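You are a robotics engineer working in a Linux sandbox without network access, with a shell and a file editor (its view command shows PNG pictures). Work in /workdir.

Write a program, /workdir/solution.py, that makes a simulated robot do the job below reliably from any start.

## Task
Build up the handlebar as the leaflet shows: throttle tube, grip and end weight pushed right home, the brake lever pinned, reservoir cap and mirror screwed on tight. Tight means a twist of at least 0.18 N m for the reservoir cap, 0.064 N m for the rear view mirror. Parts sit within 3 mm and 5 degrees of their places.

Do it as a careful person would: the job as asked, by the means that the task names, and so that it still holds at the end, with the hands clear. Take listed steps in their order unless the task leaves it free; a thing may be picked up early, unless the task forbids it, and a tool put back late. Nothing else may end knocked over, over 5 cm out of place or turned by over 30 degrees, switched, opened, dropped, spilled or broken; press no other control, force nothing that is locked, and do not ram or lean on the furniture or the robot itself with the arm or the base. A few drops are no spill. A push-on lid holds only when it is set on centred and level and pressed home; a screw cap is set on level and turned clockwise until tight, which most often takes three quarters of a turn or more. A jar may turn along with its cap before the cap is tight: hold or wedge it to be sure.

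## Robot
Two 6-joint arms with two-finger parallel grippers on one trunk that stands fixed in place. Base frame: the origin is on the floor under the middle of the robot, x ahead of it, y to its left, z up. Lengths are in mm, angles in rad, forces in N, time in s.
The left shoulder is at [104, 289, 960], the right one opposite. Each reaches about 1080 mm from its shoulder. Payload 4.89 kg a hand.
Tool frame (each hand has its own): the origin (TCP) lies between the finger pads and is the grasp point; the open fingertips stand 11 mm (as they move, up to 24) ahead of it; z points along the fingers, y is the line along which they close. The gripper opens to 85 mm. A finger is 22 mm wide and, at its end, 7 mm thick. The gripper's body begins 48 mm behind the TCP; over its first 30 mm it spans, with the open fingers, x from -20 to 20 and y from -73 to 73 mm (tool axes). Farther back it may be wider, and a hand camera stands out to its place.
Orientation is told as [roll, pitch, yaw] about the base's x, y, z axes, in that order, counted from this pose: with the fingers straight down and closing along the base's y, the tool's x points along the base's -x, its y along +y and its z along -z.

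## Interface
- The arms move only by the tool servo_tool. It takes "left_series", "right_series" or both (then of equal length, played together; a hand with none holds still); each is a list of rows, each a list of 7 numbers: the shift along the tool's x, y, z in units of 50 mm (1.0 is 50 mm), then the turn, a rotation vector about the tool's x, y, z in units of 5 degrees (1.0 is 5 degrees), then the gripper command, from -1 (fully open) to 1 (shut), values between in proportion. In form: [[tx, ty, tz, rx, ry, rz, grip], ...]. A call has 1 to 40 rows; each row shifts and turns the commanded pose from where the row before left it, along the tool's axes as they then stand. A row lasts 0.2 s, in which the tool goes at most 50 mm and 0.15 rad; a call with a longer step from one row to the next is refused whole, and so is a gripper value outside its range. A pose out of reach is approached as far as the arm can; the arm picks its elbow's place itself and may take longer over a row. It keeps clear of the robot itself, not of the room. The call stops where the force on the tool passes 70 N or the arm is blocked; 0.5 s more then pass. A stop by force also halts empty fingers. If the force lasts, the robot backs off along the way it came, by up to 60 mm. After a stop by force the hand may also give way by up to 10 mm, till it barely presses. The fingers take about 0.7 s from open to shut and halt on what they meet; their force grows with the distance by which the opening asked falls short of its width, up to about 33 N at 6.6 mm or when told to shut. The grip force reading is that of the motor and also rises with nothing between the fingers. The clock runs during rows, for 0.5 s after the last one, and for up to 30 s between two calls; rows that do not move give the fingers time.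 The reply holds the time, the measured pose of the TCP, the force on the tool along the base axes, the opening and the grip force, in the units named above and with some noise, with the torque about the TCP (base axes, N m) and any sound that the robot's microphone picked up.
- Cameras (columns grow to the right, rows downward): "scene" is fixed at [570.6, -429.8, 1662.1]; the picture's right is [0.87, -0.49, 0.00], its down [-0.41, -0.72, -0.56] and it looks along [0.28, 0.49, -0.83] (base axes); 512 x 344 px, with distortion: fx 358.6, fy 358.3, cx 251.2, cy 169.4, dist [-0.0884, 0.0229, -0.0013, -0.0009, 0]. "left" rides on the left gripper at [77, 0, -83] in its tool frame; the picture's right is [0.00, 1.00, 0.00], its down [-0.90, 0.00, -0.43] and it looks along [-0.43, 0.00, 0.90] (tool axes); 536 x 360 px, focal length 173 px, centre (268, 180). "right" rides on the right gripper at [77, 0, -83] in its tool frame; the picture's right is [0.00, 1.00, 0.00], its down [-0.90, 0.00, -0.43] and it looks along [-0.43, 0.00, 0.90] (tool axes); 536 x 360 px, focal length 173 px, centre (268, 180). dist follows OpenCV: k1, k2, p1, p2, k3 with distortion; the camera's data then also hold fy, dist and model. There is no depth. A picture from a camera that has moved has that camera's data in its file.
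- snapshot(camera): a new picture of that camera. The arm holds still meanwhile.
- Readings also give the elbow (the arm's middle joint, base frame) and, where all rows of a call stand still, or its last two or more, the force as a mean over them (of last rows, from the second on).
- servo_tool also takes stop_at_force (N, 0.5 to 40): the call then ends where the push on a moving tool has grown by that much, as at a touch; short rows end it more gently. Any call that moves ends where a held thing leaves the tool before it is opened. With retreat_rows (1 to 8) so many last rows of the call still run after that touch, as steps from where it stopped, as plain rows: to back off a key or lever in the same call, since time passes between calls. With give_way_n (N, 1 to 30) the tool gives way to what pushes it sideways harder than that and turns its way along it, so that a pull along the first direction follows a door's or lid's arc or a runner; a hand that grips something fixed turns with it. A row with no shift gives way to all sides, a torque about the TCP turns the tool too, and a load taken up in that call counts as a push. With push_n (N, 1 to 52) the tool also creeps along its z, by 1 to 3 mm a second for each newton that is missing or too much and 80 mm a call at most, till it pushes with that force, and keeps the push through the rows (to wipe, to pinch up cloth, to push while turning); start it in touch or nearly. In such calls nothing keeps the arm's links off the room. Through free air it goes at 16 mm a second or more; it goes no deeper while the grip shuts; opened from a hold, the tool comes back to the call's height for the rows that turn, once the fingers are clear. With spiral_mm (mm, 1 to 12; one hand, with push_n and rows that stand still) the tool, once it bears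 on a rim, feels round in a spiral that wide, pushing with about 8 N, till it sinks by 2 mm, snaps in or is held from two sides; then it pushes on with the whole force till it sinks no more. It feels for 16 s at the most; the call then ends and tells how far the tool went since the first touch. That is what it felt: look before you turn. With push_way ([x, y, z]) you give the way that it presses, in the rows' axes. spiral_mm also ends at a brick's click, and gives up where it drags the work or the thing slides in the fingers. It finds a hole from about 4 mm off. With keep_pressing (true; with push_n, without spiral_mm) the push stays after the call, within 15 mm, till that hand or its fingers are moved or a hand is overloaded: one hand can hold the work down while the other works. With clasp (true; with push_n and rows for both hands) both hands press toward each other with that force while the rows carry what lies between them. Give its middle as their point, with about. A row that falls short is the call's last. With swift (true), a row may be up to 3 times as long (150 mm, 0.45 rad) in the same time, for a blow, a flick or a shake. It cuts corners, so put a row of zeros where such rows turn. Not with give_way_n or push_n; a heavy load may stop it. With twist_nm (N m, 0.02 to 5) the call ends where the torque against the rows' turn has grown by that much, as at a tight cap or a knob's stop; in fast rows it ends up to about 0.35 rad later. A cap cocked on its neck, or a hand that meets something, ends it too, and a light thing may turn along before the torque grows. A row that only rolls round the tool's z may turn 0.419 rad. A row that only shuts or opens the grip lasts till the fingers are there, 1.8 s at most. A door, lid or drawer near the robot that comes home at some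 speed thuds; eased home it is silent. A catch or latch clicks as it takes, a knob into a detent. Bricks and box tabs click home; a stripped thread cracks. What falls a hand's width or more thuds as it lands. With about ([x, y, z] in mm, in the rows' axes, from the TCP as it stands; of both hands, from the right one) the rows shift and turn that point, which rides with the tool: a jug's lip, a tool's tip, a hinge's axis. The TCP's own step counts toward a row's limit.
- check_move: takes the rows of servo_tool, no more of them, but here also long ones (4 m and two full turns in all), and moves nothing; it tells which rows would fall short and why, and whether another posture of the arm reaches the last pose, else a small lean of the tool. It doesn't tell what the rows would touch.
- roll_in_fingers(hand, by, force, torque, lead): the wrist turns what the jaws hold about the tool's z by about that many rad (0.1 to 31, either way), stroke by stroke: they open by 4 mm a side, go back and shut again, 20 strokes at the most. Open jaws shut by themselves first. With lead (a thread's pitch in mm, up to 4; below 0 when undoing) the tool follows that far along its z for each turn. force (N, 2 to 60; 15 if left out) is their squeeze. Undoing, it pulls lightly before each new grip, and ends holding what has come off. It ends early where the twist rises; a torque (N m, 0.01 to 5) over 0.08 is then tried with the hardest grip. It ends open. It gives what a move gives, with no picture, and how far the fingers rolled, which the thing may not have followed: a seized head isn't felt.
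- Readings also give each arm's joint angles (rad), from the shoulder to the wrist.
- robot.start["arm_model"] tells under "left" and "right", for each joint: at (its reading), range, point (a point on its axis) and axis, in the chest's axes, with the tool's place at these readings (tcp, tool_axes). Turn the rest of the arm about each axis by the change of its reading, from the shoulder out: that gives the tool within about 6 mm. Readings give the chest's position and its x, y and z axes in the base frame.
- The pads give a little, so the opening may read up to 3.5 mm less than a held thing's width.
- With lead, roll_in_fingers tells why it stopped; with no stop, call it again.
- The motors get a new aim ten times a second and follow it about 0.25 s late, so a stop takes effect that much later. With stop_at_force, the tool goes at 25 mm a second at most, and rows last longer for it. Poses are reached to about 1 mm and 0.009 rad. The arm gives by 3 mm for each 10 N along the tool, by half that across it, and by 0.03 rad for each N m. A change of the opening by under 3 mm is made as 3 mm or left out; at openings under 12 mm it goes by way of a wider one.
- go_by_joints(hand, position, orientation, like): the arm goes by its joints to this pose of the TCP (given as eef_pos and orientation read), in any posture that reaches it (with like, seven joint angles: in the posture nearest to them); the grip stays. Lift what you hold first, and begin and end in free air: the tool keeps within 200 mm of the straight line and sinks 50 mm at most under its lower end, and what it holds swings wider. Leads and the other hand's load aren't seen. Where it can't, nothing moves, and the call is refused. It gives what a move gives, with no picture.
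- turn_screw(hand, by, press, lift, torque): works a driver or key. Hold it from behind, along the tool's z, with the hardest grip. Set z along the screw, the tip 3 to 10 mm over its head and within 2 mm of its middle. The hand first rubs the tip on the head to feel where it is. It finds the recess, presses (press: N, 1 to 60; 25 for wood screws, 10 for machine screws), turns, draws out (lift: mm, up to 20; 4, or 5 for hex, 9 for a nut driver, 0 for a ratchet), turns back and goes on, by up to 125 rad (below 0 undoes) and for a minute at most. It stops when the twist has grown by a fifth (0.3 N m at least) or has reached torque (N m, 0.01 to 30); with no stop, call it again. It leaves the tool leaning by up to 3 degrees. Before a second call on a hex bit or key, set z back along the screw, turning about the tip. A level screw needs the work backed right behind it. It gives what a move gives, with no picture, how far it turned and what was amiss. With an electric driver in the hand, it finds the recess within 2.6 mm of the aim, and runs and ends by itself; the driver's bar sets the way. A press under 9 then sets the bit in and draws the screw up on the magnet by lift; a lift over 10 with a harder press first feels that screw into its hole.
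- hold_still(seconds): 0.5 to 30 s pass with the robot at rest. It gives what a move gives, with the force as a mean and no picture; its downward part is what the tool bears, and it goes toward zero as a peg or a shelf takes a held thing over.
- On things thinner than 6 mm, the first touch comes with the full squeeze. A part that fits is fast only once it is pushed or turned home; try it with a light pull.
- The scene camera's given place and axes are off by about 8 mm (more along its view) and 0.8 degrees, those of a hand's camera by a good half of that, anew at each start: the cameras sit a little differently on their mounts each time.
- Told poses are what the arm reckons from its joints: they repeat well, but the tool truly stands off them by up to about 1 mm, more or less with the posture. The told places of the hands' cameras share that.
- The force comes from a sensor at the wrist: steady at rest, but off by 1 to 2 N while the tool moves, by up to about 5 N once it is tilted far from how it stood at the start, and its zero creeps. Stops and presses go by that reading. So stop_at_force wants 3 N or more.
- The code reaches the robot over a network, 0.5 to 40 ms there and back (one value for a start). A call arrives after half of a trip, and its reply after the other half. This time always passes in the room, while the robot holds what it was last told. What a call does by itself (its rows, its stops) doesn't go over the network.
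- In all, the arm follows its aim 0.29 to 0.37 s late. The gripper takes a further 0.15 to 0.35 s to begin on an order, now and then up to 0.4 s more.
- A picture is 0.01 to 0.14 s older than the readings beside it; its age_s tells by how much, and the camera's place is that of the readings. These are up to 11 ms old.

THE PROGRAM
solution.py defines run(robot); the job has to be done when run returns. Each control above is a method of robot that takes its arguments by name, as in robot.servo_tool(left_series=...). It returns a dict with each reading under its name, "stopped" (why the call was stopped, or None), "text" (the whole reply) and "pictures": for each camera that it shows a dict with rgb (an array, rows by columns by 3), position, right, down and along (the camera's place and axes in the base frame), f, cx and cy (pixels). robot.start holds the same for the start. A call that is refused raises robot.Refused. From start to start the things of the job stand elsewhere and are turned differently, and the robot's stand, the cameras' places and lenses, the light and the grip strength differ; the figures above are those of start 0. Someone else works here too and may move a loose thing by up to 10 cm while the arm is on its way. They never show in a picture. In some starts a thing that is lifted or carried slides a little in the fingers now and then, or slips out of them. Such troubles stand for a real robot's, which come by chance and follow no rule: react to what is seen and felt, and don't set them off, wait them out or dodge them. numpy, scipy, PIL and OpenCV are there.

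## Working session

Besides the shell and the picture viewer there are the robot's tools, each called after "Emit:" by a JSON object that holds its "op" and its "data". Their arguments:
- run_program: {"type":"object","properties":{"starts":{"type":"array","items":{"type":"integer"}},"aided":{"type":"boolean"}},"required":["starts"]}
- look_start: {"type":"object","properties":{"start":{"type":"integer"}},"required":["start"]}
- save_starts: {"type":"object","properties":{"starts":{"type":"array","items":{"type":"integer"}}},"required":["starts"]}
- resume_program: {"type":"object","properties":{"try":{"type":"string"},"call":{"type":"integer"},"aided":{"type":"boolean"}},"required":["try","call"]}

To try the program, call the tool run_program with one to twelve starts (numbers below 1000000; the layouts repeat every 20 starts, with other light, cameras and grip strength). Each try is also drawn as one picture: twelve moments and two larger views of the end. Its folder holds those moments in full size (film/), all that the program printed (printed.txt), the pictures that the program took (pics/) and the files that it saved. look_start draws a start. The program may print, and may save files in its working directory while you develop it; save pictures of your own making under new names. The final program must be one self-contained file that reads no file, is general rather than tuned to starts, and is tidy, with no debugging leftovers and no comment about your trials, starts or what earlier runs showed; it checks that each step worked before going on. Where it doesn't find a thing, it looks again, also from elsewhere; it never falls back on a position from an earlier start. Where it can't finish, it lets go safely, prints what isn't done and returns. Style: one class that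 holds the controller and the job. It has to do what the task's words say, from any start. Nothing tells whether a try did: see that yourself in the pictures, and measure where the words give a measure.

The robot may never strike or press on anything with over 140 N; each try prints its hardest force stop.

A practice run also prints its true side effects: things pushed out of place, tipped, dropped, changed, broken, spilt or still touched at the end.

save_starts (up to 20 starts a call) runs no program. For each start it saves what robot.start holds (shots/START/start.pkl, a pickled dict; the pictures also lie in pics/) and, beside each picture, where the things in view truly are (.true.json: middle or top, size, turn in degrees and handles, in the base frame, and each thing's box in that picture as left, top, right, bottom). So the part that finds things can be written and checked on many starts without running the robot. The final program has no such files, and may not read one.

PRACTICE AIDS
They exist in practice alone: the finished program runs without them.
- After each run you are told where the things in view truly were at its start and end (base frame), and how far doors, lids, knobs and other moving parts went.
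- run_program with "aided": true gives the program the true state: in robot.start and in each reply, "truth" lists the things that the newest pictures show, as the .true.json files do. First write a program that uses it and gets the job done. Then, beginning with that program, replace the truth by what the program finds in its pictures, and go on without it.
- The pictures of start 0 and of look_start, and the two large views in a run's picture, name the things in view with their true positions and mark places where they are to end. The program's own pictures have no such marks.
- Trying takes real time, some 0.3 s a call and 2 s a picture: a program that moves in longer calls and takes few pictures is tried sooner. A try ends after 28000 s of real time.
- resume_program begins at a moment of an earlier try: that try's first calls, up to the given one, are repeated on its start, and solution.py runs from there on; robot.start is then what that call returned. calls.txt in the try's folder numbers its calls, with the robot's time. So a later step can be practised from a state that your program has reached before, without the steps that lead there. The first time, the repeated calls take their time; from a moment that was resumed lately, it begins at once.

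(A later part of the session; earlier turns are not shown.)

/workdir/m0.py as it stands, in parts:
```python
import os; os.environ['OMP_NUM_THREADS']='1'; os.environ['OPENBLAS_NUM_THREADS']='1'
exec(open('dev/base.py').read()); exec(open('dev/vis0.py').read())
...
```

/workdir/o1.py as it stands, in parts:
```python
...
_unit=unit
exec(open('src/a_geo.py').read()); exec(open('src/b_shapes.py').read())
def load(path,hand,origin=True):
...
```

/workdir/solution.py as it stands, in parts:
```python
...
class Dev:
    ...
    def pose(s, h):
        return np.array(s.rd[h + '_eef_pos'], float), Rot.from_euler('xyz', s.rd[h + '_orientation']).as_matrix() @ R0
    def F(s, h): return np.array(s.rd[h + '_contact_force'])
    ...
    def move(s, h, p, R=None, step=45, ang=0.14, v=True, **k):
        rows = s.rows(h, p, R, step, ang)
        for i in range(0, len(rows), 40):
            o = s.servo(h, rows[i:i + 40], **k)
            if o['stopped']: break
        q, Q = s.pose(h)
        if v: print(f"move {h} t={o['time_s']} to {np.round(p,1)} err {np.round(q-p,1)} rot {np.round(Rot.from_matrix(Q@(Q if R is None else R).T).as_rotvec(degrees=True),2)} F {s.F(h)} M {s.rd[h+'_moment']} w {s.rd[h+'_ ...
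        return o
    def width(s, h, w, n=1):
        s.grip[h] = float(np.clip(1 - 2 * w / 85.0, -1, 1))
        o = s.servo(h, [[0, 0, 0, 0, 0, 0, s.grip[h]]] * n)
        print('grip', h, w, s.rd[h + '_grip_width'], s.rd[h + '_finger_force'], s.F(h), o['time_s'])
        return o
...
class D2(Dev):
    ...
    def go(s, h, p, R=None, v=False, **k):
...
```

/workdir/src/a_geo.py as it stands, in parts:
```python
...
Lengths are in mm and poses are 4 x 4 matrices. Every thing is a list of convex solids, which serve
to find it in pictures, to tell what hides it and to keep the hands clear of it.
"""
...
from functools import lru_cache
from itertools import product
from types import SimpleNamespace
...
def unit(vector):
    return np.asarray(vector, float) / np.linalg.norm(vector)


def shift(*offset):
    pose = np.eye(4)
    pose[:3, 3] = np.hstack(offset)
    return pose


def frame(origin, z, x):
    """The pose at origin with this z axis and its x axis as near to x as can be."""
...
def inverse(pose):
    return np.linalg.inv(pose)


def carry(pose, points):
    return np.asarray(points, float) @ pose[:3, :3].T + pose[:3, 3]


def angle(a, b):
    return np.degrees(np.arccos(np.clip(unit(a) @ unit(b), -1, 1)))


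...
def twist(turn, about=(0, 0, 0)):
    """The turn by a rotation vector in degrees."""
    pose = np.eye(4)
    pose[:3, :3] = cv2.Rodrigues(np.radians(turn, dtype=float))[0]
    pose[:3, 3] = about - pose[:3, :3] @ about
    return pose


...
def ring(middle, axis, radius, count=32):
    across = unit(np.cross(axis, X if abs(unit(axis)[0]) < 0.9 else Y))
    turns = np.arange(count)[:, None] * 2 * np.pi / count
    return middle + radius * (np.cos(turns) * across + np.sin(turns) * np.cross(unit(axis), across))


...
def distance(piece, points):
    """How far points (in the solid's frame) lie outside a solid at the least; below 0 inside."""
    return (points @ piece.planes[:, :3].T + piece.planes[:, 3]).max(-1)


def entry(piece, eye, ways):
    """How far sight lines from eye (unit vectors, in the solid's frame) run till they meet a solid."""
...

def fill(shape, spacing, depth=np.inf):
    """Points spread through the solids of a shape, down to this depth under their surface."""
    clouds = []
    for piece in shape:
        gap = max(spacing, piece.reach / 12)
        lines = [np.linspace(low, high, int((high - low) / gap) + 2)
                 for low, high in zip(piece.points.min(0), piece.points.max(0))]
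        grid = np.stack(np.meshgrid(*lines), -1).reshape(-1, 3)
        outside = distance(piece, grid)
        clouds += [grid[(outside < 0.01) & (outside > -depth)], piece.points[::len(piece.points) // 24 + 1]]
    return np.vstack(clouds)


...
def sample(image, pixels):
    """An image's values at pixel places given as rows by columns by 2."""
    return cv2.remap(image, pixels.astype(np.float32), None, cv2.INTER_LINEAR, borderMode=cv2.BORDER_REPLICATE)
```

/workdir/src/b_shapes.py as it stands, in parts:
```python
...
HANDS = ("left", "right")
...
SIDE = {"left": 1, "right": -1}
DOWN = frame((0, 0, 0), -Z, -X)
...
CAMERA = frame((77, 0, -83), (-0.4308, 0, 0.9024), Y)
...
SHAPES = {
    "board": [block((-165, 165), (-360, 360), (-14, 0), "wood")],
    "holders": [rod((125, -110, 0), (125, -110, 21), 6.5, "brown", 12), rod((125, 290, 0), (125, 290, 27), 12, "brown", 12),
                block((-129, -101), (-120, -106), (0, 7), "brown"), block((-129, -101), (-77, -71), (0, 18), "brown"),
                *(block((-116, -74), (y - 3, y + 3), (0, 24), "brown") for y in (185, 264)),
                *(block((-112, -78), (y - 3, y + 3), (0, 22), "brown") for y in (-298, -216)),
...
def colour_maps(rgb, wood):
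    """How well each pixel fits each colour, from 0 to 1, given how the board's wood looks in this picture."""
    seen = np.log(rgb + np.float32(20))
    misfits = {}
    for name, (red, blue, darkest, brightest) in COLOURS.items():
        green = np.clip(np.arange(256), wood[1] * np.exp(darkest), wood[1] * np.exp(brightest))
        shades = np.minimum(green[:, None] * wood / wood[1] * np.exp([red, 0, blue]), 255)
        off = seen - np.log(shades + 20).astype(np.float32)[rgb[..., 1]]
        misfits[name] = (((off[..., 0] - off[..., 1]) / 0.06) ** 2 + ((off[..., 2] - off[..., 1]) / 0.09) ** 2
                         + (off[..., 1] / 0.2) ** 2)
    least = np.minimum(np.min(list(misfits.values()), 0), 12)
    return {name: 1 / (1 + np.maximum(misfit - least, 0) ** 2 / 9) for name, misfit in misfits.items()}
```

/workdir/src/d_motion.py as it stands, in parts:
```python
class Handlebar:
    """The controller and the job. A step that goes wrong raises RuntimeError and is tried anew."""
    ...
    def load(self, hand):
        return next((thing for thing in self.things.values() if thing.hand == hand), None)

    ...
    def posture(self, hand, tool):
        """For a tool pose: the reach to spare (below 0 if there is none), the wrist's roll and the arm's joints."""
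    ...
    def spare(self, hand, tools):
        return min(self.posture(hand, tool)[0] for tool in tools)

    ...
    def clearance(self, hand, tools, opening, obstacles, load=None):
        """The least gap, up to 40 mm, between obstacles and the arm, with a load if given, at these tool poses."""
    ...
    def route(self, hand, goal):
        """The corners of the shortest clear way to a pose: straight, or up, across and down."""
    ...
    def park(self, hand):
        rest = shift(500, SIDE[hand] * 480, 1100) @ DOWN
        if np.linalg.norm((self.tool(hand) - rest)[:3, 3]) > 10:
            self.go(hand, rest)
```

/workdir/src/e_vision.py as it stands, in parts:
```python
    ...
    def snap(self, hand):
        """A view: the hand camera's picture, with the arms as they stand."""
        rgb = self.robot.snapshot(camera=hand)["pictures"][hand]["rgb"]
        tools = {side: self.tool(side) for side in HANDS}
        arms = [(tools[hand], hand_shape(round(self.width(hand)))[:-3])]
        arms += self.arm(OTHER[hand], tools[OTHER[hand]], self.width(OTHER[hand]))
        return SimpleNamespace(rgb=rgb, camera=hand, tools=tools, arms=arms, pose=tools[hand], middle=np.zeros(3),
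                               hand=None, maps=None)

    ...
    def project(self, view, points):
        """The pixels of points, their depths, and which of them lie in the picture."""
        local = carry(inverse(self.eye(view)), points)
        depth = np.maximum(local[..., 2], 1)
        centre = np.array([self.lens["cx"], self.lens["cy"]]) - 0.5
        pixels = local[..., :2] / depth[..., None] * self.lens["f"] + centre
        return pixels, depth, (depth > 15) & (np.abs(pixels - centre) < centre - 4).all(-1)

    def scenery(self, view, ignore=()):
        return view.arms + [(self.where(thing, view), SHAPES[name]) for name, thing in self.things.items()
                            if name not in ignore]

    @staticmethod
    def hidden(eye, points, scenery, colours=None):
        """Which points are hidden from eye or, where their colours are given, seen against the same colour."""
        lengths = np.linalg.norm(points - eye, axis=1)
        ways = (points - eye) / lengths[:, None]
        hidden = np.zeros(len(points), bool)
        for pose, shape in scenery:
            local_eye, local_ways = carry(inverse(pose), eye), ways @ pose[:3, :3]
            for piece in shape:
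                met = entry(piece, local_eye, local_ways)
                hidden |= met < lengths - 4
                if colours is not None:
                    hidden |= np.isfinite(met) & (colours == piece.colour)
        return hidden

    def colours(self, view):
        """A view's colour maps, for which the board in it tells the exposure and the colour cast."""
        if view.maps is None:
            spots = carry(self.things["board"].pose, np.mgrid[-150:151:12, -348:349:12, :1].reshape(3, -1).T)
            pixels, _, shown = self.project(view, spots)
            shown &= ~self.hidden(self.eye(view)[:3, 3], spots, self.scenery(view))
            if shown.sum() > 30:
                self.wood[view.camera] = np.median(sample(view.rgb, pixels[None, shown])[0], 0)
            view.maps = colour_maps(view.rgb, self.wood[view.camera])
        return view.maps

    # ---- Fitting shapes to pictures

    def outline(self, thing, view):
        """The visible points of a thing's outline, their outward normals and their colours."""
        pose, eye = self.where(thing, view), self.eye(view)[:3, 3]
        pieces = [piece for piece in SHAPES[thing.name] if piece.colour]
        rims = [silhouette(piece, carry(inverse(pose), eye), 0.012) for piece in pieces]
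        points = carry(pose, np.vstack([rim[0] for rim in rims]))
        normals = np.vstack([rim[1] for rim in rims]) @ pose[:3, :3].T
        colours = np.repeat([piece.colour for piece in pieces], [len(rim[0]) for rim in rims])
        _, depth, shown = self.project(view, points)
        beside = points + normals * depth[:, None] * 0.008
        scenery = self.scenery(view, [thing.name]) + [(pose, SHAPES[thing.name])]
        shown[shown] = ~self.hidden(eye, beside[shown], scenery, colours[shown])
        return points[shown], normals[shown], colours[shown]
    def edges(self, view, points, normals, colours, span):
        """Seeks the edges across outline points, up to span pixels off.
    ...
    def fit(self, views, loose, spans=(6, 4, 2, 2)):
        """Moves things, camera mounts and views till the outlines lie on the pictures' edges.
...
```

```bash
cd /workdir; python3 - <<'E'
s=open('src/e_vision.py').read()
a=s.index("    @staticmethod\n    def hidden"); b=s.index("    def colours")
s=s[:a]+s[b:]
s=s.replace("~self.hidden(","~hidden(")
open('src/e_vision.py','w').write(s)
s=open('src/a_geo.py').read()
b=s.index("def fill")
s=s[:b]+'''def sight(eye, ways, scenery, colours=None):
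    """How far one sees along these lines; 0 where one would look for a colour against that same colour."""
    lengths = np.full(len(ways), 1e4)
    for pose, shape in scenery:
        local_eye, local_ways = carry(inverse(pose), eye), ways @ pose[:3, :3]
        for piece in shape:
            met = entry(piece, local_eye, local_ways)
            if colours is not None and piece.colour:
                met[np.isfinite(met) & (colours == piece.colour)] = 0
            lengths = np.minimum(lengths, met)
    return lengths


def hidden(eye, points, scenery, colours=None):
    lengths = np.linalg.norm(points - eye, axis=1)
    return sight(eye, (points - eye) / lengths[:, None], scenery, colours) < lengths - 4


'''+s[b:]
s=s.replace('''    """An image's values at pixel places given as rows by columns by 2."""
    return cv2.remap(image, pixels.astype(np.float32), None, cv2.INTER_LINEAR, borderMode=cv2.BORDER_REPLICATE)
''','''    """An image's values at an array of pixel places."""
    places = pixels.reshape(-1, 2).astype(np.float32)
    grid = np.resize(places, (len(places) // 1024 + 1, 1024, 2))
    values = cv2.remap(image, grid, None, cv2.INTER_LINEAR, borderMode=cv2.BORDER_REPLICATE)
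    return values.reshape(-1, *image.shape[2:])[:len(places)].reshape(pixels.shape[:-1] + image.shape[2:])
''')
open('src/a_geo.py','w').write(s)
s=open('src/e_vision.py').read()
s=s.replace("np.median(sample(view.rgb, pixels[None, shown])[0], 0)","np.median(sample(view.rgb, pixels[shown]), 0)")
s=s.replace('''        rgb = self.robot.snapshot(camera=hand)["pictures"][hand]["rgb"]
''','''        rgb = self.robot.snapshot(camera=hand)["pictures"][hand]["rgb"].astype(np.float32)
''')
s+='''
    @staticmethod
    def score(thing):
        return (thing.scores @ thing.counts) / (thing.counts.sum() + 10)

    def viewpoint(self, hand, points, toward, distance_=170, side=None, margin=25):
        """Takes a view of points, from as near to the direction toward as reach, room and sight allow."""
        target, obstacles = points.mean(0), self.obstacles(hand)
        side = self.tool(hand)[:3, 0] if side is None else side
        ways = [unit(toward), Z, *(way for lean in (20, 35, 50, 65, 75)
                                   for way in ring(Z * np.cos(np.radians(lean)), Z, np.sin(np.radians(lean)), 12))]
        choices = []
        for way, far in product(ways, (1, 1.4)):
            eye = target + way * distance_ * far
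            cost = angle(way, toward) + 50 * far + 150 * hidden(eye, points, self.blinds(hand, points)).mean()
            for roll in range(0, 360, 30):
                tool = frame(eye, -way, side + 1e-3) @ twist(Z * roll) @ twist(Y * 8) @ shift(-CAMERA[:3, 3])
                choices.append((cost + 0.25 * min(roll, 360 - roll), tool))
        tools = (tool for _, tool in sorted(choices, key=lambda choice: choice[0]) if self.spare(hand, [tool]) > 10
                 and self.clearance(hand, [tool], self.width(hand), obstacles) >= margin)
        for tool in islice(tools, 6):
            way = self.route(hand, tool)
            if way:
                self.go(hand, tool, way)
                return self.snap(hand)
        raise RuntimeError(f"the {hand} hand finds no place to look from")

    def blinds(self, hand, points):
        """What may hide points from a hand's camera, leaving out the thing that they belong to."""
        return [(pose, shape) for pose, shape in self.obstacles(hand)
                if min(distance(piece, carry(inverse(pose), points.mean(0))) for piece in shape) > 0]

    # ---- Finding things

    def sight_map(self, view, scenery, colour=None):
        """For every second pixel of a view, how far it sees."""
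        rows, columns = np.mgrid[:view.rgb.shape[0]:2, :view.rgb.shape[1]:2] + 0.5
        ways = np.stack([columns - self.lens["cx"], rows - self.lens["cy"], np.full(rows.shape, self.lens["f"])], -1)
        eye = self.eye(view)
        ways = (ways / np.linalg.norm(ways, axis=-1, keepdims=True)).reshape(-1, 3) @ eye[:3, :3].T
        return cv2.erode(sight(eye[:3, 3], ways, scenery, colour).reshape(rows.shape).astype(np.float32), None)

    def gather(self, points, layers):
        """The sum of what some views' maps show at points, and the number of the views that see them."""
        total, count = np.zeros((2, *points.shape[:-1]))
        for view, image, sights in layers:
            pixels, _, shown = self.project(view, points)
            shown &= sample(sights, pixels / 2) > np.linalg.norm(points - self.eye(view)[:3, 3], axis=-1) - 10
            total += shown * sample(image, pixels)
            count += shown
        return total, count

    def find_board(self, views):
        """The pose where an oblong of the board's size stands out most in red against what lies round it."""
        layers = [(view, np.log((view.rgb[..., 0] + 20) / (view.rgb[..., 1] + 20)), self.sight_map(view, view.arms))
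                  for view in views]
        grid = np.mgrid[-700:701:10, -900:901:10, :1].transpose(1, 2, 3, 0)[:, :, 0]
        found = []
        for height, yaw in product(range(660, 870, 15), range(-45, 46, 5)):
            plane = shift(750, 0, height) @ twist(Z * yaw)
            inner, outer = (cv2.boxFilter(np.dstack(self.gather(carry(plane, grid), layers)), -1, size, normalize=False)
                            for size in ((71, 33), (79, 41)))
            rim = outer - inner
            level = outer[..., 0] / (outer[..., 1] + 1)
            contrast = (inner[..., 0] - level * inner[..., 1]) / np.sqrt(inner[..., 1] + rim[..., 1] + 500)
            found.append((contrast.max(), plane @ shift(grid.reshape(-1, 3)[contrast.argmax()])))
        return max(found, key=lambda entry_: entry_[0])[1]

    def search(self, name, views, centre, extent, spacing, count):
        """The likeliest poses of a thing that rests within extent of centre, by the colours in some views."""
        board = self.things["board"].pose
        anchor, marks = landmarks(name)
        layers = {colour: [(view, self.colours(view)[colour], self.sight_map(view, self.scenery(view, [name]), colour))
                           for view in views] for colour in marks}

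        def evidence(points, colour):
            total, seen = self.gather(points, layers[colour])
            return (total + 0.1) / (seen + 0.5)

        grid = np.mgrid[-extent[0]:extent[0]:spacing, -extent[1]:extent[1]:spacing, :1].reshape(3, -1).T
        grid = grid + carry(inverse(board), centre) * (1, 1, 0)
        grid = grid[grid[:, 0] > BENCH_EDGE]
        poses, scores = [], []
        for rest, support, yaws in RESTS[name]:
            spots = carry(board, grid + Z * (carry(rest, anchor)[2] - lowest(name, rest) + support))
            chance = evidence(spots, SHAPES[name][0].colour)
            spots = spots[np.argsort(-chance)[:min(400, np.sum(chance > 0.4) + 1)]]
            for yaw in np.arange(yaws) * 360 / yaws:
                turn = shift(-board[:3, 3]) @ board @ twist(Z * yaw) @ rest @ shift(-anchor)
                scores.append(sum(evidence(spots[:, None] + carry(turn, points), colour) @ weights
                                  for colour, (points, weights) in marks.items()))
                poses.append(turn + np.pad(spots[..., None], ((0, 0), (0, 1), (3, 0))))
        poses, scores = np.concatenate(poses), np.concatenate(scores)
        probes = poses @ np.c_[[anchor, anchor + Z * 25, anchor + X * 25 * (name not in ROUND)], np.ones(3)].T
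        found = []
        while len(found) < count and scores.max() > 0.1:
            best = scores.argmax()
            found.append(poses[best])
            scores[np.abs(probes - probes[best]).max((1, 2)) < 9] = 0
        return found

    def find(self, name, views, centre, extent, spacing=3, count=4):
        """Puts a thing where it best fits some views and gives its score there."""
        tries = [SimpleNamespace(name=name, pose=pose, middle=cloud(name).mean(0), hand=None)
                 for pose in self.search(name, views, centre, extent, spacing, count)]
        for thing in tries:
            self.fit(views, [(thing, RESTING)], (4, 3, 2, 2))
        best = max(tries, key=self.score, default=None)
        if best is None or self.score(best) < FOUND:
            return False
        self.things[name] = best
        return True
'''
open('src/e_vision.py','w').write(s)
s=open('src/a_geo.py').read()
s=s.replace("from itertools import product","from itertools import islice, product")
open('src/a_geo.py','w').write(s)
s=open('src/b_shapes.py').read()
s=s.replace("[rgb[..., 1]]","[rgb[..., 1].astype(int)]")
open('src/b_shapes.py','w').write(s)
E
cat > src/c_parts.py <<'E'


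@lru_cache(maxsize=None)
def cloud(name):
    return fill(SHAPES[name], 6)


def lowest(name, pose):
    return min(carry(pose, piece.points)[:, 2].min() for piece in SHAPES[name])


@lru_cache(maxsize=None)
def landmarks(name):
    """The middle of a thing's first solid and, by colour, points inside it (weight above 0) and round it (below 0)."""
    shape = [piece for piece in SHAPES[name] if piece.colour]
    size = np.ptp(cloud(name), axis=0).max()
    skin = 5 + size / 40
    points = np.random.default_rng(0).uniform(cloud(name).min(0) - 2 * skin, cloud(name).max(0) + 2 * skin, (40000, 3))
    gaps = np.array([distance(piece, points) for piece in shape])
    nearest, gap = np.array([piece.colour for piece in shape])[gaps.argmin(0)], gaps.min(0)
    inside, around = np.flatnonzero(gap < 0)[:60], np.flatnonzero((gap > skin / 2) & (gap < skin * 1.5))[:60]
    chosen, weights = np.r_[inside, around], np.repeat([1 / 60, -1 / 60], 60)
    return shape[0].middle, {colour: (points[chosen[nearest[chosen] == colour]], weights[nearest[chosen] == colour])
                             for colour in set(nearest[chosen])}


# How a thing may rest: its turn from upright, the height over the board's top that bears it, and the yaws to try.
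BENCH, BENCH_EDGE = -14, -215
UPRIGHT, LYING = np.eye(4), twist(X * 90)
DISC_RESTS = [(twist(X * lean), support, 1 if lean in (0, 180) else 12)
              for lean in (0, 25, 50, 180) for support in (0, BENCH)]
RESTS = {"leaflet": [(UPRIGHT, BENCH, 60)],
         "mirror": [(UPRIGHT, 1, 24), *((twist(Y * lean), support, 36) for lean in (90, -90) for support in (0, BENCH))],
         "tube": [(LYING, support, 36) for support in (11, 0, BENCH)],
         "grip": [(LYING, support, 36) for support in (10, 0, BENCH)],
         "weight": [(LYING, support, 24) for support in (7, 0, BENCH)],
         "lever": [(turn, support, 72) for turn in (UPRIGHT, twist(Y * 180)) for support in (8, 0, BENCH)],
         "cap": DISC_RESTS, "diaphragm": DISC_RESTS, "plate": DISC_RESTS,
         "pin": [(turn, support, yaws) for turn, yaws in ((UPRIGHT, 1), (LYING, 18)) for support in (0, BENCH)]}
ROUND = {"tube", "grip", "weight", "pin", "diaphragm", "plate", "cap"}

# How far a pose is likely to be off before a fit: shifts in mm, then turns in degrees.
RESTING = (10, 10, 5, 8, 8, 15)
FOUND = 0.2
E
cat > src/g_job.py <<'E'

    # ---- The survey

    def survey(self):
        """Finds the board and the jig, and from views all round them how the cameras truly sit."""
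        views = []
        for hand in HANDS:
            self.park(hand)
        for hand in HANDS:
            self.go(hand, shift(740, SIDE[hand] * 190, 1130) @ DOWN)
            views.append(self.snap(hand))
            self.park(hand)
        pose = self.find_board(views)
        for name in ("board", "bench", "holders", "jig"):
            self.things[name] = SimpleNamespace(name=name, pose=pose, middle=np.zeros(3), hand=None)
        board = self.things["board"]
        mounts = [(self.mounts[hand], (5, 5, 5, 0.5, 0.5, 0.5)) for hand in HANDS]
        self.fit(views, [(board, (30, 30, 30, 0.3, 0.3, 5)), *mounts], (16, 10, 6, 3))
        for hand in HANDS:
            spot = carry(board.pose, [[0, 40 + SIDE[hand] * 80, 60]])
            for toward, side in ((Z, Y), (Z + 0.7 * SIDE[hand] * Y, Y), (Z - 0.8 * X, -X),
                                 (Z - 0.5 * SIDE[hand] * Y - 0.2 * X, -Y), (Z - 0.1 * X, -Y)):
                views.append(self.viewpoint(hand, spot, toward, 340, side * SIDE[hand] ** (side[0] == 0)))
            self.park(hand)
        self.views = views
E
cat > dev/tail1.py <<'E'

import pickle, time
class Dev(Handlebar):
    def snap(s, hand):
        v = super().snap(hand); s.n = getattr(s, 'n', 0) + 1
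        pickle.dump(dict(rgb=v.rgb.astype(np.uint8), camera=hand, reply={k: x for k, x in s.reply.items() if k not in ('pictures', 'text')}), open(f'v{s.n:03d}.pkl', 'wb'))
        return v
def run(robot):
    h = Dev(robot); t = time.process_time(); h.survey()
    print(h.things['board'].pose[:3, 3], h.reply['time_s'], time.process_time() - t)
E
cat > mk.sh <<'E'
#!/bin/bash
# mk.sh [tail]
cd /workdir; cat src/[a-y]_*.py > lib.py; cat lib.py ${1:-src/z_run.py} > solution.py
E
cat > off.py <<'E'
import os; os.environ['OMP_NUM_THREADS']='1'; os.environ['OPENBLAS_NUM_THREADS']='1'
import glob,pickle,time,json,sys
open('lib.py','w').write(''.join(open(f).read() for f in sorted(glob.glob('src/[a-y]_*.py'))))
exec(compile(open('lib.py').read(),'lib.py','exec'))
np.set_printoptions(precision=2,suppress=True,linewidth=170)
Y0={2:-130,7:-130,11:-130,18:-130,19:-130,1:-80,16:-80,0:70,17:170}
class Fake:
    """kinematics only"""
    class Refused(Exception): pass
    def __init__(s,n):
        s.start=pickle.load(open(f'shots/{n%20}/start.pkl','rb')); s.r={k:v for k,v in s.start.items() if k!='pictures'}; s.calls=0; s.rows=0
    def servo_tool(s,**k):
        for h in HANDS:
            rows=k.get(h+'_series')
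            if not rows: continue
            T=shift(s.r[h+'_eef_pos']); T[:3,:3]=Rotation.from_euler('xyz',s.r[h+'_orientation']).as_matrix(); T=T@DOWN
            for r in rows:
                assert np.linalg.norm(r[:3])<=1.0001 and np.linalg.norm(r[3:6])*5<=(24 if np.linalg.norm(r[3:5])<1e-6 else 8.59),r
                T=T@shift(np.array(r[:3])*50)@twist(np.array(r[3:6])*5); s.r[h+'_grip_width']=(1-r[6])/2*85; s.rows+=1
            s.r[h+'_eef_pos']=T[:3,3]; s.r[h+'_orientation']=Rotation.from_matrix((T@inverse(DOWN))[:3,:3]).as_euler('xyz')
        s.calls+=1; return dict(s.r)
    def snapshot(s,camera): return {'pictures':{camera:{'rgb':s.rgb}}}
def mkview(h,path):
    d=pickle.load(open(path,'rb')); h.reply.update(d['reply']); h.robot.rgb=d['rgb']; v=Handlebar.snap(h,d['camera']); v.d=d; return v
def thing(name,pose,hand=None): return SimpleNamespace(name=name,pose=pose,middle=cloud(name).mean(0),hand=hand)
def tile(ims, cols, out='v/a.png'):
    H = max(i.shape[0] for i in ims); W = max(i.shape[1] for i in ims)
    ims = [np.pad(i, ((0, H - i.shape[0]), (0, W - i.shape[1]), (0, 0))) for i in ims]
    while len(ims) % cols: ims.append(np.zeros_like(ims[0]))
    cv2.imwrite(out, np.vstack([np.hstack(ims[i:i + cols]) for i in range(0, len(ims), cols)]))
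def draw(h,v,things,sc=2,at=None,size=(160,120),gain=.7,span=2):
    im=cv2.resize(np.clip(255*(v.rgb[:,:,::-1]/255)**gain,0,255).astype(np.uint8),None,fx=sc,fy=sc,interpolation=cv2.INTER_CUBIC)
    for t in things:
        P,N,C=h.outline(t,v)
        if not len(P): continue
        o,pl,_=h.edges(v,P,N,C,span); u=h.project(v,P)[0]
        for a,b,c in zip(u,o,pl):
            x,y=((a+.5)*sc-.5).round().astype(int); col=(255,0,255) if c<.25 else (0,255,0) if abs(b)<.6 else (0,0,255) if b>0 else (255,160,0)
            im[y:y+1+(sc>3),x:x+1+(sc>3)]=col
    if at is not None:
        u=h.project(v,np.array(at,float))[0]; w,hh=size; x=int(np.clip(u[0]-w/2,0,536-w)); y=int(np.clip(u[1]-hh/2,0,360-hh)); im=im[y*sc:(y+hh)*sc,x*sc:(x+w)*sc]
    return im
E
cat > t10.py <<'E'
exec(open('off.py').read())
for n in (0,2,9,17):
    h=Handlebar(Fake(n)); 
    for hand in HANDS:
        sp,roll,J=h.posture(hand,h.tool(hand)); print(n,hand,round(sp),round(roll,1),np.degrees(h.reply[hand+'_joint angles'][6]).round(1),J[4],h.reply[hand+'_elbow'])
    h.robot.rgb=np.zeros((360,536,3),np.uint8)
    h.find_board=lambda v: shift(804,Y0.get(n,-30),754); h.fit=lambda *a:None
    t=time.time(); h.survey(); print(time.time()-t,h.robot.calls,h.robot.rows)
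    for v in h.views: print('  ',v.camera,v.pose[:3,3],v.pose[:3,2],v.pose[:3,0])
E
python3 t10.py | head -40
```

```text
0 left 210 18.6 -18.6 [ 118.44  439.69 1380.6 ] [121.0, 433.0, 1381.0]
0 right 207 19.4 19.4 [ 131.9  -394.81 1378.22] [128.9, -388.0, 1378.2]
9.524384260177612 18 203
   left [ 740.  190. 1130.] [ 0. -0. -1.] [-1.  0.  0.]
   right [ 740. -190. 1130.] [ 0.  0. -1.] [-1.  0. -0.]
   left [ 662.2   125.3  1016.35] [ 0.57  0.14 -0.81] [-0.08  0.99  0.11]
   left [622.21 224.88 990.  ] [ 0.7  -0.25 -0.67] [ 0.18  0.97 -0.17]
   left [ 700.16  189.92 1047.36] [ 0.51  0.   -0.86] [-0.86  0.   -0.51]
   left [622.21 155.12 990.  ] [ 0.7   0.25 -0.67] [ 0.18 -0.97 -0.17]
   left [ 662.2   254.7  1016.35] [ 0.57 -0.14 -0.81] [-0.08 -0.99  0.11]
   right [ 662.2    94.7  1016.35] [ 0.57 -0.14 -0.81] [-0.08 -0.99  0.11]
   right [ 654.79 -123.85  952.95] [ 0.53  0.69 -0.49] [ 0.51 -0.72 -0.47]
   right [ 700.16   29.92 1047.36] [ 0.51  0.   -0.86] [-0.86  0.   -0.51]
   right [622.21  64.88 990.  ] [ 0.7  -0.25 -0.67] [ 0.18  0.97 -0.17]
   right [ 662.2   -34.7  1016.35] [ 0.57  0.14 -0.81] [-0.08  0.99  0.11]
2 left 210 -15.1 15.0 [  99.12  409.63 1382.98] [97.1, 402.8, 1382.9]
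2 right 210 5.4 5.4 [  79.11 -418.21 1384.47] [79.1, -411.1, 1385.0]
12.059950590133667 18 204
   left [ 740.  190. 1130.] [ 0.  0. -1.] [-1. -0.  0.]
   right [ 740. -190. 1130.] [ 0.  0. -1.] [-1.  0.  0.]
   left [ 662.2   -74.7  1016.35] [ 0.57  0.14 -0.81] [-0.08  0.99  0.11]
   left [622.21  24.88 990.  ] [ 0.7  -0.25 -0.67] [ 0.18  0.97 -0.17]
   left [ 700.16  -10.08 1047.36] [ 0.51  0.   -0.86] [-0.86  0.   -0.51]
   left [622.21 -44.88 990.  ] [ 0.7   0.25 -0.67] [ 0.18 -0.97 -0.17]
   left [ 662.2    54.7  1016.35] [ 0.57 -0.14 -0.81] [-0.08 -0.99  0.11]
   right [ 662.2  -105.3  1016.35] [ 0.57 -0.14 -0.81] [-0.08 -0.99  0.11]
   right [ 654.79 -323.85  952.95] [ 0.53  0.69 -0.49] [ 0.51 -0.72 -0.47]
   right [ 700.16 -170.08 1047.36] [ 0.51  0.   -0.86] [-0.86  0.   -0.51]
   right [ 622.21 -135.12  990.  ] [ 0.7  -0.25 -0.67] [ 0.18  0.97 -0.17]
   right [ 662.2  -234.7  1016.35] [ 0.57  0.14 -0.81] [-0.08  0.99  0.11]
9 left 210 -0.5 0.5 [  75.43  419.74 1384.62] [76.1, 412.9, 1385.1]
9 right 210 -0.9 -0.9 [  91.92 -420.64 1383.69] [92.0, -414.1, 1383.8]
10.794147968292236 18 199
   left [ 740.  190. 1130.] [ 0.  0. -1.] [-1.  0.  0.]
   right [ 740. -190. 1130.] [ 0.  0. -1.] [-1.  0.  0.]
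   left [ 662.2    25.3  1016.35] [ 0.57  0.14 -0.81] [-0.08  0.99  0.11]
   left [622.21 124.88 990.  ] [ 0.7  -0.25 -0.67] [ 0.18  0.97 -0.17]
   left [ 700.16   89.92 1047.36] [ 0.51  0.   -0.86] [-0.86  0.   -0.51]
   left [622.21  55.12 990.  ] [ 0.7   0.25 -0.67] [ 0.18 -0.97 -0.17]
   left [ 662.2   154.7  1016.35] [ 0.57 -0.14 -0.81] [-0.08 -0.99  0.11]
```

```bash
cd /workdir; python3 - <<'E'
s=open('src/e_vision.py').read()
a=s.index("    def viewpoint"); b=s.index("    # ---- Finding things")
s=s[:a]+'''    def viewpoint(self, hand, points, toward, gap=170, side=None):
        """Takes a view of points from gap mm off, as near to the direction toward as reach, room and sight allow."""
        target, obstacles = points.mean(0), self.obstacles(hand)
        blinds = [(pose, shape) for pose, shape in obstacles
                  if min(distance(piece, carry(inverse(pose), target)) for piece in shape) > 0]
        side = self.tool(hand)[:3, 0] if side is None else side
        ways = [unit(toward), Z, *(way for lean in np.radians((20, 35, 50, 65, 75))
                                   for way in ring(Z * np.cos(lean), Z, np.sin(lean), 12))]
        rolls = {roll: twist(Z * roll) @ twist(Y * 8) @ shift(-CAMERA[:3, 3]) for roll in range(-180, 180, 30)}
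        choices = []
        for way in ways:
            cost = angle(way, toward) + 150 * hidden(target + way * gap, points, blinds).mean()
            for far in (1, 1.4):
                eye = frame(target + way * gap * far, -way, side + 1e-3)
                choices += [(cost + 60 * far + abs(roll) / 4, eye @ tool) for roll, tool in rolls.items()]
        tools = (tool for _, tool in sorted(choices, key=lambda choice: choice[0]) if self.spare(hand, [tool]) > 10
                 and self.clearance(hand, [tool], self.width(hand), obstacles) >= 25)
        for tool in islice(tools, 6):
            way = self.route(hand, tool)
            if way:
                self.go(hand, tool, way)
                return self.snap(hand)
        raise RuntimeError(f"the {hand} hand finds no place to look from")

'''+s[b:]
open('src/e_vision.py','w').write(s)
s=open('src/g_job.py').read()
a=s.index("        for hand in HANDS:\n            spot"); b=s.index("        self.views")
s=s[:a]+'''        for hand in HANDS:
            outward = SIDE[hand] * Y
            spot = carry(board.pose, [[-70, 0, 40]]) + 130 * outward
            for toward, side in ((Z, outward), (Z + 0.7 * outward, outward), (Z - 0.8 * X, -X),
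                                 (Z - 0.5 * outward, -outward), (Z, -outward)):
                views.append(self.viewpoint(hand, spot, toward, 290, side))
            self.park(hand)
'''+s[b:]
open('src/g_job.py','w').write(s)
E
python3 t10.py | grep -v '^[0-9]* [lr]' | sed -n '1,13p;40,52p'; ./mk.sh dev/tail1.py
```

```text
1.3585436344146729 18 199
   left [ 740.  190. 1130.] [ 0. -0. -1.] [-1.  0.  0.]
   right [ 740. -190. 1130.] [ 0.  0. -1.] [-1.  0. -0.]
   left [733.94 135.3  991.09] [ 0.    0.14 -0.99] [0.   0.99 0.14]
   left [733.92 260.02 992.57] [ 0.   -0.45 -0.89] [ 0.    0.89 -0.45]
   left [661.4  199.92 988.32] [ 0.51  0.   -0.86] [-0.86  0.   -0.51]
   left [733.93 169.73 999.22] [ 0.    0.32 -0.95] [ 0.   -0.95 -0.32]
   left [733.94 264.7  991.09] [ 0.   -0.14 -0.99] [ 0.   -0.99  0.14]
   right [733.94   4.7  991.09] [ 0.   -0.14 -0.99] [ 0.   -0.99  0.14]
   right [ 733.92 -120.02  992.57] [ 0.    0.45 -0.89] [ 0.   -0.89 -0.45]
   right [661.4  -60.08 988.32] [ 0.51  0.   -0.86] [-0.86  0.   -0.51]
   right [733.93 -29.73 999.22] [ 0.   -0.32 -0.95] [ 0.    0.95 -0.32]
   right [ 733.94 -124.7   991.09] [ 0.    0.14 -0.99] [0.   0.99 0.14]
1.2602002620697021 18 202
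   left [ 740.  190. 1130.] [ 0.  0. -1.] [-1.  0.  0.]
   right [ 740. -190. 1130.] [ 0.  0. -1.] [-1.  0.  0.]
   left [733.94 235.3  991.09] [ 0.    0.14 -0.99] [0.   0.99 0.14]
   left [733.92 360.02 992.57] [ 0.   -0.45 -0.89] [ 0.    0.89 -0.45]
   left [661.4  299.92 988.32] [ 0.51  0.   -0.86] [-0.86  0.   -0.51]
   left [733.93 269.73 999.22] [ 0.    0.32 -0.95] [ 0.   -0.95 -0.32]
   left [733.94 364.7  991.09] [ 0.   -0.14 -0.99] [ 0.   -0.99  0.14]
   right [701.59  96.   991.09] [ 0.07 -0.12 -0.99] [ 0.5  -0.86  0.14]
   right [733.92 -20.02 992.57] [ 0.    0.45 -0.89] [ 0.   -0.89 -0.45]
   right [661.4   39.92 988.32] [ 0.51  0.   -0.86] [-0.86  0.   -0.51]
   right [ 733.93   46.61 1001.33] [ 0.   -0.21 -0.98] [ 0.    0.98 -0.21]
   right [733.94 -24.7  991.09] [ 0.    0.14 -0.99] [0.   0.99 0.14]
```

Emit:
{"op": "run_program", "data": {"starts": [0,1,2,3,4,5,6,7,8,9], "aided": true}}

```text
start 0: the program ran to its end; ended at 59 s after 30 calls; force stops 0; side effects: none; picture: runs/029_start0/film.png
truly, at the start (base frame, mm): throttle tube middle [709.0, -188.0, 782.0], turned -39.0 degrees; rubber grip middle [709.0, 300.0, 786.0], turned -119.0 degrees; bar end weight middle [689.0, -26.0, 776.0], turned -93.0 degrees; brake lever middle [911.0, -165.0, 770.0], turned -90.0 degrees; pivot pin middle [974.0, 21.0, 756.0], turned 57.0 degrees; rubber diaphragm middle [915.0, 468.0, 746.0], turned -140.0 degrees; diaphragm plate middle [793.0, 416.0, 759.0], turned -26.0 degrees; reservoir cap middle [835.0, 324.0, 763.0], turned -99.0 degrees; rear view mirror middle [929.0, 365.0, 835.0], turned -90.0 degrees
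truly, at the end (base frame, mm): throttle tube middle [709.0, -188.0, 782.0], turned -39.0 degrees; rubber grip middle [709.0, 300.0, 786.0], turned -119.0 degrees; bar end weight middle [689.0, -26.0, 776.0], turned -93.0 degrees; brake lever middle [911.0, -165.0, 770.0], turned -90.0 degrees; pivot pin middle [974.0, 21.0, 756.0], turned 57.0 degrees; rubber diaphragm middle [915.0, 468.0, 746.0], turned -140.0 degrees; diaphragm plate middle [793.0, 416.0, 759.0], turned -26.0 degrees; reservoir cap middle [835.0, 324.0, 763.0], turned -99.0 degrees; rear view mirror middle [929.0, 365.0, 835.0], turned -90.0 degrees
[802.90328841  73.22127851 753.44011441] 58.5 6.7280648780000005

start 1: the program ran to its end; ended at 57 s after 30 calls; force stops 0; side effects: none; picture: runs/029_start1/film.png
truly, at the start (base frame, mm): throttle tube middle [709.0, -337.0, 782.0], turned -33.0 degrees; rubber grip middle [709.0, 151.0, 786.0], turned -122.0 degrees; bar end weight middle [689.0, -176.0, 776.0], turned -92.0 degrees; brake lever middle [911.0, -315.0, 770.0], turned -90.0 degrees; rubber diaphragm middle [731.0, 291.0, 754.0], turned 31.0 degrees; diaphragm plate middle [645.0, 178.0, 759.0], turned -144.0 degrees; reservoir cap middle [869.0, 145.0, 763.0], turned -90.0 degrees; rear view mirror middle [929.0, 215.0, 835.0], turned -90.0 degrees; handlebar middle [819.0, -54.0, 812.0], turned -90.0 degrees
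truly, at the end (base frame, mm): throttle tube middle [709.0, -337.0, 782.0], turned -33.0 degrees; rubber grip middle [709.0, 151.0, 786.0], turned -122.0 degrees; bar end weight middle [689.0, -176.0, 776.0], turned -92.0 degrees; brake lever middle [911.0, -315.0, 770.0], turned -90.0 degrees; pivot pin middle [904.0, -121.0, 760.0], turned -121.0 degrees; rubber diaphragm middle [731.0, 291.0, 754.0], turned 31.0 degrees; diaphragm plate middle [645.0, 178.0, 759.0], turned -144.0 degrees; reservoir cap middle [869.0, 145.0, 763.0], turned -90.0 degrees; rear view mirror middle [929.0, 215.0, 835.0], turned -90.0 degrees
[806.8819091  -73.79740892 751.7830025 ] 57.0 6.028840232

start 2: the program ran to its end; ended at 59 s after 30 calls; force stops 0; side effects: none; picture: runs/029_start2/film.png
truly, at the start (base frame, mm): throttle tube middle [709.0, -388.0, 782.0], turned -38.0 degrees; rubber grip middle [709.0, 100.0, 786.0], turned -120.0 degrees; bar end weight middle [689.0, -226.0, 776.0], turned -92.0 degrees; brake lever middle [911.0, -365.0, 770.0], turned -90.0 degrees; pivot pin middle [972.0, -292.0, 756.0], turned -57.0 degrees; rubber diaphragm middle [792.0, 83.0, 760.0], turned 144.0 degrees; diaphragm plate middle [802.0, 273.0, 745.0], turned -21.0 degrees; reservoir cap middle [870.0, 125.0, 763.0], turned -132.0 degrees; rear view mirror middle [929.0, 165.0, 835.0], turned -90.0 degrees; handlebar middle [819.0, -104.0, 812.0], turned -90.0 degrees; handlebar board middle [804.0, -130.0, 761.0], turned -90.0 degrees
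truly, at the end (base frame, mm): throttle tube middle [709.0, -388.0, 782.0], turned -38.0 degrees; rubber grip middle [709.0, 100.0, 786.0], turned -120.0 degrees; bar end weight middle [689.0, -226.0, 776.0], turned -92.0 degrees; brake lever middle [911.0, -365.0, 770.0], turned -90.0 degrees; pivot pin middle [972.0, -292.0, 756.0], turned -57.0 degrees; rubber diaphragm middle [792.0, 83.0, 760.0], turned 144.0 degrees; diaphragm plate middle [802.0, 273.0, 745.0], turned -21.0 degrees; reservoir cap middle [870.0, 125.0, 763.0], turned -132.0 degrees; rear view mirror middle [929.0, 165.0, 835.0], turned -90.0 degrees
[ 804.84661404 -129.89139607  755.54132549] 58.9 6.574519539

start 3: the program ran to its end; ended at 58 s after 30 calls; force stops 0; side effects: none; picture: runs/029_start3/film.png
truly, at the start (base frame, mm): throttle tube middle [709.0, -288.0, 782.0], turned -33.0 degrees; rubber grip middle [709.0, 200.0, 786.0], turned -122.0 degrees; bar end weight middle [689.0, -126.0, 776.0], turned -92.0 degrees; brake lever middle [911.0, -265.0, 770.0], turned -90.0 degrees; rubber diaphragm middle [633.0, 224.0, 756.0], turned -3.0 degrees; diaphragm plate middle [812.0, 353.0, 745.0], turned 56.0 degrees; reservoir cap middle [835.0, 207.0, 763.0], turned 39.0 degrees; rear view mirror middle [929.0, 265.0, 835.0], turned -90.0 degrees; handlebar middle [819.0, -4.0, 812.0], turned -90.0 degrees
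truly, at the end (base frame, mm): throttle tube middle [709.0, -288.0, 782.0], turned -33.0 degrees; rubber grip middle [709.0, 200.0, 786.0], turned -122.0 degrees; bar end weight middle [689.0, -126.0, 776.0], turned -92.0 degrees; brake lever middle [911.0, -265.0, 770.0], turned -90.0 degrees; rubber diaphragm middle [633.0, 224.0, 756.0], turned -3.0 degrees; diaphragm plate middle [812.0, 353.0, 745.0], turned 56.0 degrees; reservoir cap middle [835.0, 207.0, 763.0], turned 39.0 degrees; rear view mirror middle [929.0, 265.0, 835.0], turned -90.0 degrees
[802.2284679  -31.46761573 756.02496247] 57.9 6.042955146000001

start 4: the program ran to its end; ended at 57 s after 30 calls; force stops 0; side effects: none; picture: runs/029_start4/film.png
truly, at the start (base frame, mm): throttle tube middle [709.0, -288.0, 782.0], turned -34.0 degrees; rubber grip middle [709.0, 200.0, 786.0], turned -122.0 degrees; bar end weight middle [689.0, -126.0, 776.0], turned -92.0 degrees; brake lever middle [911.0, -265.0, 770.0], turned -90.0 degrees; pivot pin middle [957.0, -104.0, 760.0], turned 149.0 degrees; rubber diaphragm middle [632.0, 263.0, 755.0], turned -83.0 degrees; diaphragm plate middle [765.0, 299.0, 759.0], turned 94.0 degrees; reservoir cap middle [867.0, 219.0, 763.0], turned 4.0 degrees; rear view mirror middle [929.0, 265.0, 835.0], turned -90.0 degrees; handlebar board middle [804.0, -30.0, 761.0], turned -90.0 degrees; handlebar middle [819.0, -4.0, 812.0], turned -90.0 degrees
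truly, at the end (base frame, mm): throttle tube middle [709.0, -288.0, 782.0], turned -34.0 degrees; rubber grip middle [709.0, 200.0, 786.0], turned -122.0 degrees; bar end weight middle [689.0, -126.0, 776.0], turned -92.0 degrees; brake lever middle [911.0, -265.0, 770.0], turned -90.0 degrees; pivot pin middle [957.0, -104.0, 760.0], turned 149.0 degrees; rubber diaphragm middle [632.0, 263.0, 755.0], turned -83.0 degrees; diaphragm plate middle [765.0, 299.0, 759.0], turned 94.0 degrees; reservoir cap middle [867.0, 219.0, 763.0], turned 4.0 degrees; rear view mirror middle [929.0, 265.0, 835.0], turned -90.0 degrees
[803.80564256 -30.10423505 757.30202398] 57.1 6.285128734000001

start 5: the program ran to its end; ended at 60 s after 30 calls; force stops 0; side effects: none; picture: runs/029_start5/film.png
truly, at the start (base frame, mm): throttle tube middle [709.0, -287.0, 782.0], turned -39.0 degrees; rubber grip middle [709.0, 201.0, 786.0], turned -120.0 degrees; bar end weight middle [689.0, -126.0, 776.0], turned -93.0 degrees; brake lever middle [911.0, -265.0, 770.0], turned -90.0 degrees; pivot pin middle [962.0, -107.0, 760.0], turned 85.0 degrees; rubber diaphragm middle [937.0, 175.0, 760.0], turned 76.0 degrees; diaphragm plate middle [714.0, 325.0, 759.0], turned 153.0 degrees; reservoir cap middle [853.0, 209.0, 763.0], turned -169.0 degrees; rear view mirror middle [929.0, 265.0, 835.0], turned -90.0 degrees; handlebar middle [819.0, -4.0, 812.0], turned -90.0 degrees
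truly, at the end (base frame, mm): throttle tube middle [709.0, -287.0, 782.0], turned -39.0 degrees; rubber grip middle [709.0, 201.0, 786.0], turned -120.0 degrees; bar end weight middle [689.0, -126.0, 776.0], turned -93.0 degrees; brake lever middle [911.0, -265.0, 770.0], turned -90.0 degrees; pivot pin middle [962.0, -107.0, 760.0], turned 85.0 degrees; rubber diaphragm middle [937.0, 175.0, 760.0], turned 76.0 degrees; diaphragm plate middle [714.0, 325.0, 759.0], turned 153.0 degrees; reservoir cap middle [853.0, 209.0, 763.0], turned -169.0 degrees; rear view mirror middle [929.0, 265.0, 835.0], turned -90.0 degrees
[804.43151217 -27.36999486 750.3916191 ] 59.8 6.982104506

start 6: the program ran to its end; ended at 57 s after 30 calls; force stops 0; side effects: none; picture: runs/029_start6/film.png
truly, at the start (base frame, mm): throttle tube middle [709.0, -288.0, 782.0], turned -39.0 degrees; rubber grip middle [709.0, 200.0, 786.0], turned -120.0 degrees; bar end weight middle [689.0, -126.0, 776.0], turned -92.0 degrees; brake lever middle [911.0, -265.0, 770.0], turned -90.0 degrees; pivot pin middle [960.0, -124.0, 760.0], turned -147.0 degrees; rubber diaphragm middle [642.0, 260.0, 760.0], turned 79.0 degrees; diaphragm plate middle [843.0, 317.0, 759.0], turned -171.0 degrees; reservoir cap middle [864.0, 249.0, 763.0], turned 152.0 degrees; rear view mirror middle [929.0, 265.0, 835.0], turned -90.0 degrees
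truly, at the end (base frame, mm): throttle tube middle [709.0, -288.0, 782.0], turned -39.0 degrees; rubber grip middle [709.0, 200.0, 786.0], turned -120.0 degrees; bar end weight middle [689.0, -126.0, 776.0], turned -92.0 degrees; brake lever middle [911.0, -265.0, 770.0], turned -90.0 degrees; pivot pin middle [960.0, -124.0, 760.0], turned -147.0 degrees; rubber diaphragm middle [642.0, 260.0, 760.0], turned 79.0 degrees; diaphragm plate middle [843.0, 317.0, 759.0], turned -171.0 degrees; reservoir cap middle [864.0, 249.0, 763.0], turned 152.0 degrees; rear view mirror middle [929.0, 265.0, 835.0], turned -90.0 degrees
[803.09291099 -26.87074824 753.11212493] 56.6 6.175255977

start 7: the program ran to its end; ended at 59 s after 30 calls; force stops 0; side effects: none; picture: runs/029_start7/film.png
truly, at the start (base frame, mm): throttle tube middle [709.0, -388.0, 782.0], turned -33.0 degrees; rubber grip middle [709.0, 100.0, 786.0], turned -122.0 degrees; bar end weight middle [689.0, -226.0, 776.0], turned -92.0 degrees; brake lever middle [911.0, -365.0, 770.0], turned -90.0 degrees; pivot pin middle [939.0, -212.0, 760.0], turned -54.0 degrees; rubber diaphragm middle [718.0, 237.0, 755.0], turned -115.0 degrees; diaphragm plate middle [876.0, 195.0, 759.0], turned -170.0 degrees; reservoir cap middle [869.0, 95.0, 763.0], turned -90.0 degrees; rear view mirror middle [929.0, 165.0, 835.0], turned -90.0 degrees
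truly, at the end (base frame, mm): throttle tube middle [709.0, -388.0, 782.0], turned -33.0 degrees; rubber grip middle [709.0, 100.0, 786.0], turned -122.0 degrees; bar end weight middle [689.0, -226.0, 776.0], turned -92.0 degrees; brake lever middle [911.0, -365.0, 770.0], turned -90.0 degrees; pivot pin middle [939.0, -212.0, 760.0], turned -54.0 degrees; rubber diaphragm middle [718.0, 237.0, 755.0], turned -115.0 degrees; diaphragm plate middle [876.0, 195.0, 759.0], turned -170.0 degrees; reservoir cap middle [869.0, 95.0, 763.0], turned -90.0 degrees; rear view mirror middle [929.0, 165.0, 835.0], turned -90.0 degrees
[ 806.61340655 -130.02638962  748.83751708] 58.7 6.331533039

start 8: the program ran to its end; ended at 59 s after 30 calls; force stops 0; side effects: none; picture: runs/029_start8/film.png
truly, at the start (base frame, mm): throttle tube middle [709.0, -288.0, 782.0], turned -40.0 degrees; rubber grip middle [709.0, 200.0, 786.0], turned -119.0 degrees; bar end weight middle [689.0, -126.0, 776.0], turned -93.0 degrees; brake lever middle [911.0, -265.0, 770.0], turned -90.0 degrees; pivot pin middle [976.0, -170.0, 756.0], turned 6.0 degrees; rubber diaphragm middle [823.0, 374.0, 746.0], turned 80.0 degrees; diaphragm plate middle [645.0, 134.0, 759.0], turned -64.0 degrees; reservoir cap middle [850.0, 238.0, 763.0], turned -58.0 degrees; rear view mirror middle [929.0, 265.0, 835.0], turned -90.0 degrees; handlebar middle [819.0, -4.0, 812.0], turned -90.0 degrees; handlebar board middle [804.0, -30.0, 761.0], turned -90.0 degrees
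truly, at the end (base frame, mm): throttle tube middle [709.0, -288.0, 782.0], turned -40.0 degrees; rubber grip middle [709.0, 200.0, 786.0], turned -119.0 degrees; bar end weight middle [689.0, -126.0, 776.0], turned -93.0 degrees; brake lever middle [911.0, -265.0, 770.0], turned -90.0 degrees; pivot pin middle [976.0, -170.0, 756.0], turned 6.0 degrees; rubber diaphragm middle [823.0, 374.0, 746.0], turned 80.0 degrees; diaphragm plate middle [645.0, 134.0, 759.0], turned -64.0 degrees; reservoir cap middle [850.0, 238.0, 763.0], turned -58.0 degrees; rear view mirror middle [929.0, 265.0, 835.0], turned -90.0 degrees
[806.57734067 -33.45089347 749.66847588] 58.7 7.414893942

start 9: the program ran to its end; ended at 59 s after 30 calls; force stops 0; side effects: none; picture: runs/029_start9/film.png
truly, at the start (base frame, mm): throttle tube middle [709.0, -288.0, 782.0], turned -39.0 degrees; rubber grip middle [709.0, 200.0, 786.0], turned -119.0 degrees; bar end weight middle [689.0, -126.0, 776.0], turned -93.0 degrees; brake lever middle [911.0, -265.0, 770.0], turned -90.0 degrees; pivot pin middle [974.0, -115.0, 756.0], turned -118.0 degrees; rubber diaphragm middle [777.0, 249.0, 760.0], turned -164.0 degrees; diaphragm plate middle [813.0, 320.0, 759.0], turned 178.0 degrees; reservoir cap middle [869.0, 195.0, 763.0], turned -90.0 degrees; rear view mirror middle [929.0, 265.0, 835.0], turned -90.0 degrees
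truly, at the end (base frame, mm): throttle tube middle [709.0, -288.0, 782.0], turned -39.0 degrees; rubber grip middle [709.0, 200.0, 786.0], turned -119.0 degrees; bar end weight middle [689.0, -126.0, 776.0], turned -93.0 degrees; brake lever middle [911.0, -265.0, 770.0], turned -90.0 degrees; pivot pin middle [974.0, -115.0, 756.0], turned -118.0 degrees; rubber diaphragm middle [777.0, 249.0, 760.0], turned -164.0 degrees; diaphragm plate middle [813.0, 320.0, 759.0], turned 178.0 degrees; reservoir cap middle [869.0, 195.0, 763.0], turned -90.0 degrees; rear view mirror middle [929.0, 265.0, 835.0], turned -90.0 degrees
[806.8162958  -28.41165524 748.41521687] 59.1 6.886921441999999
```

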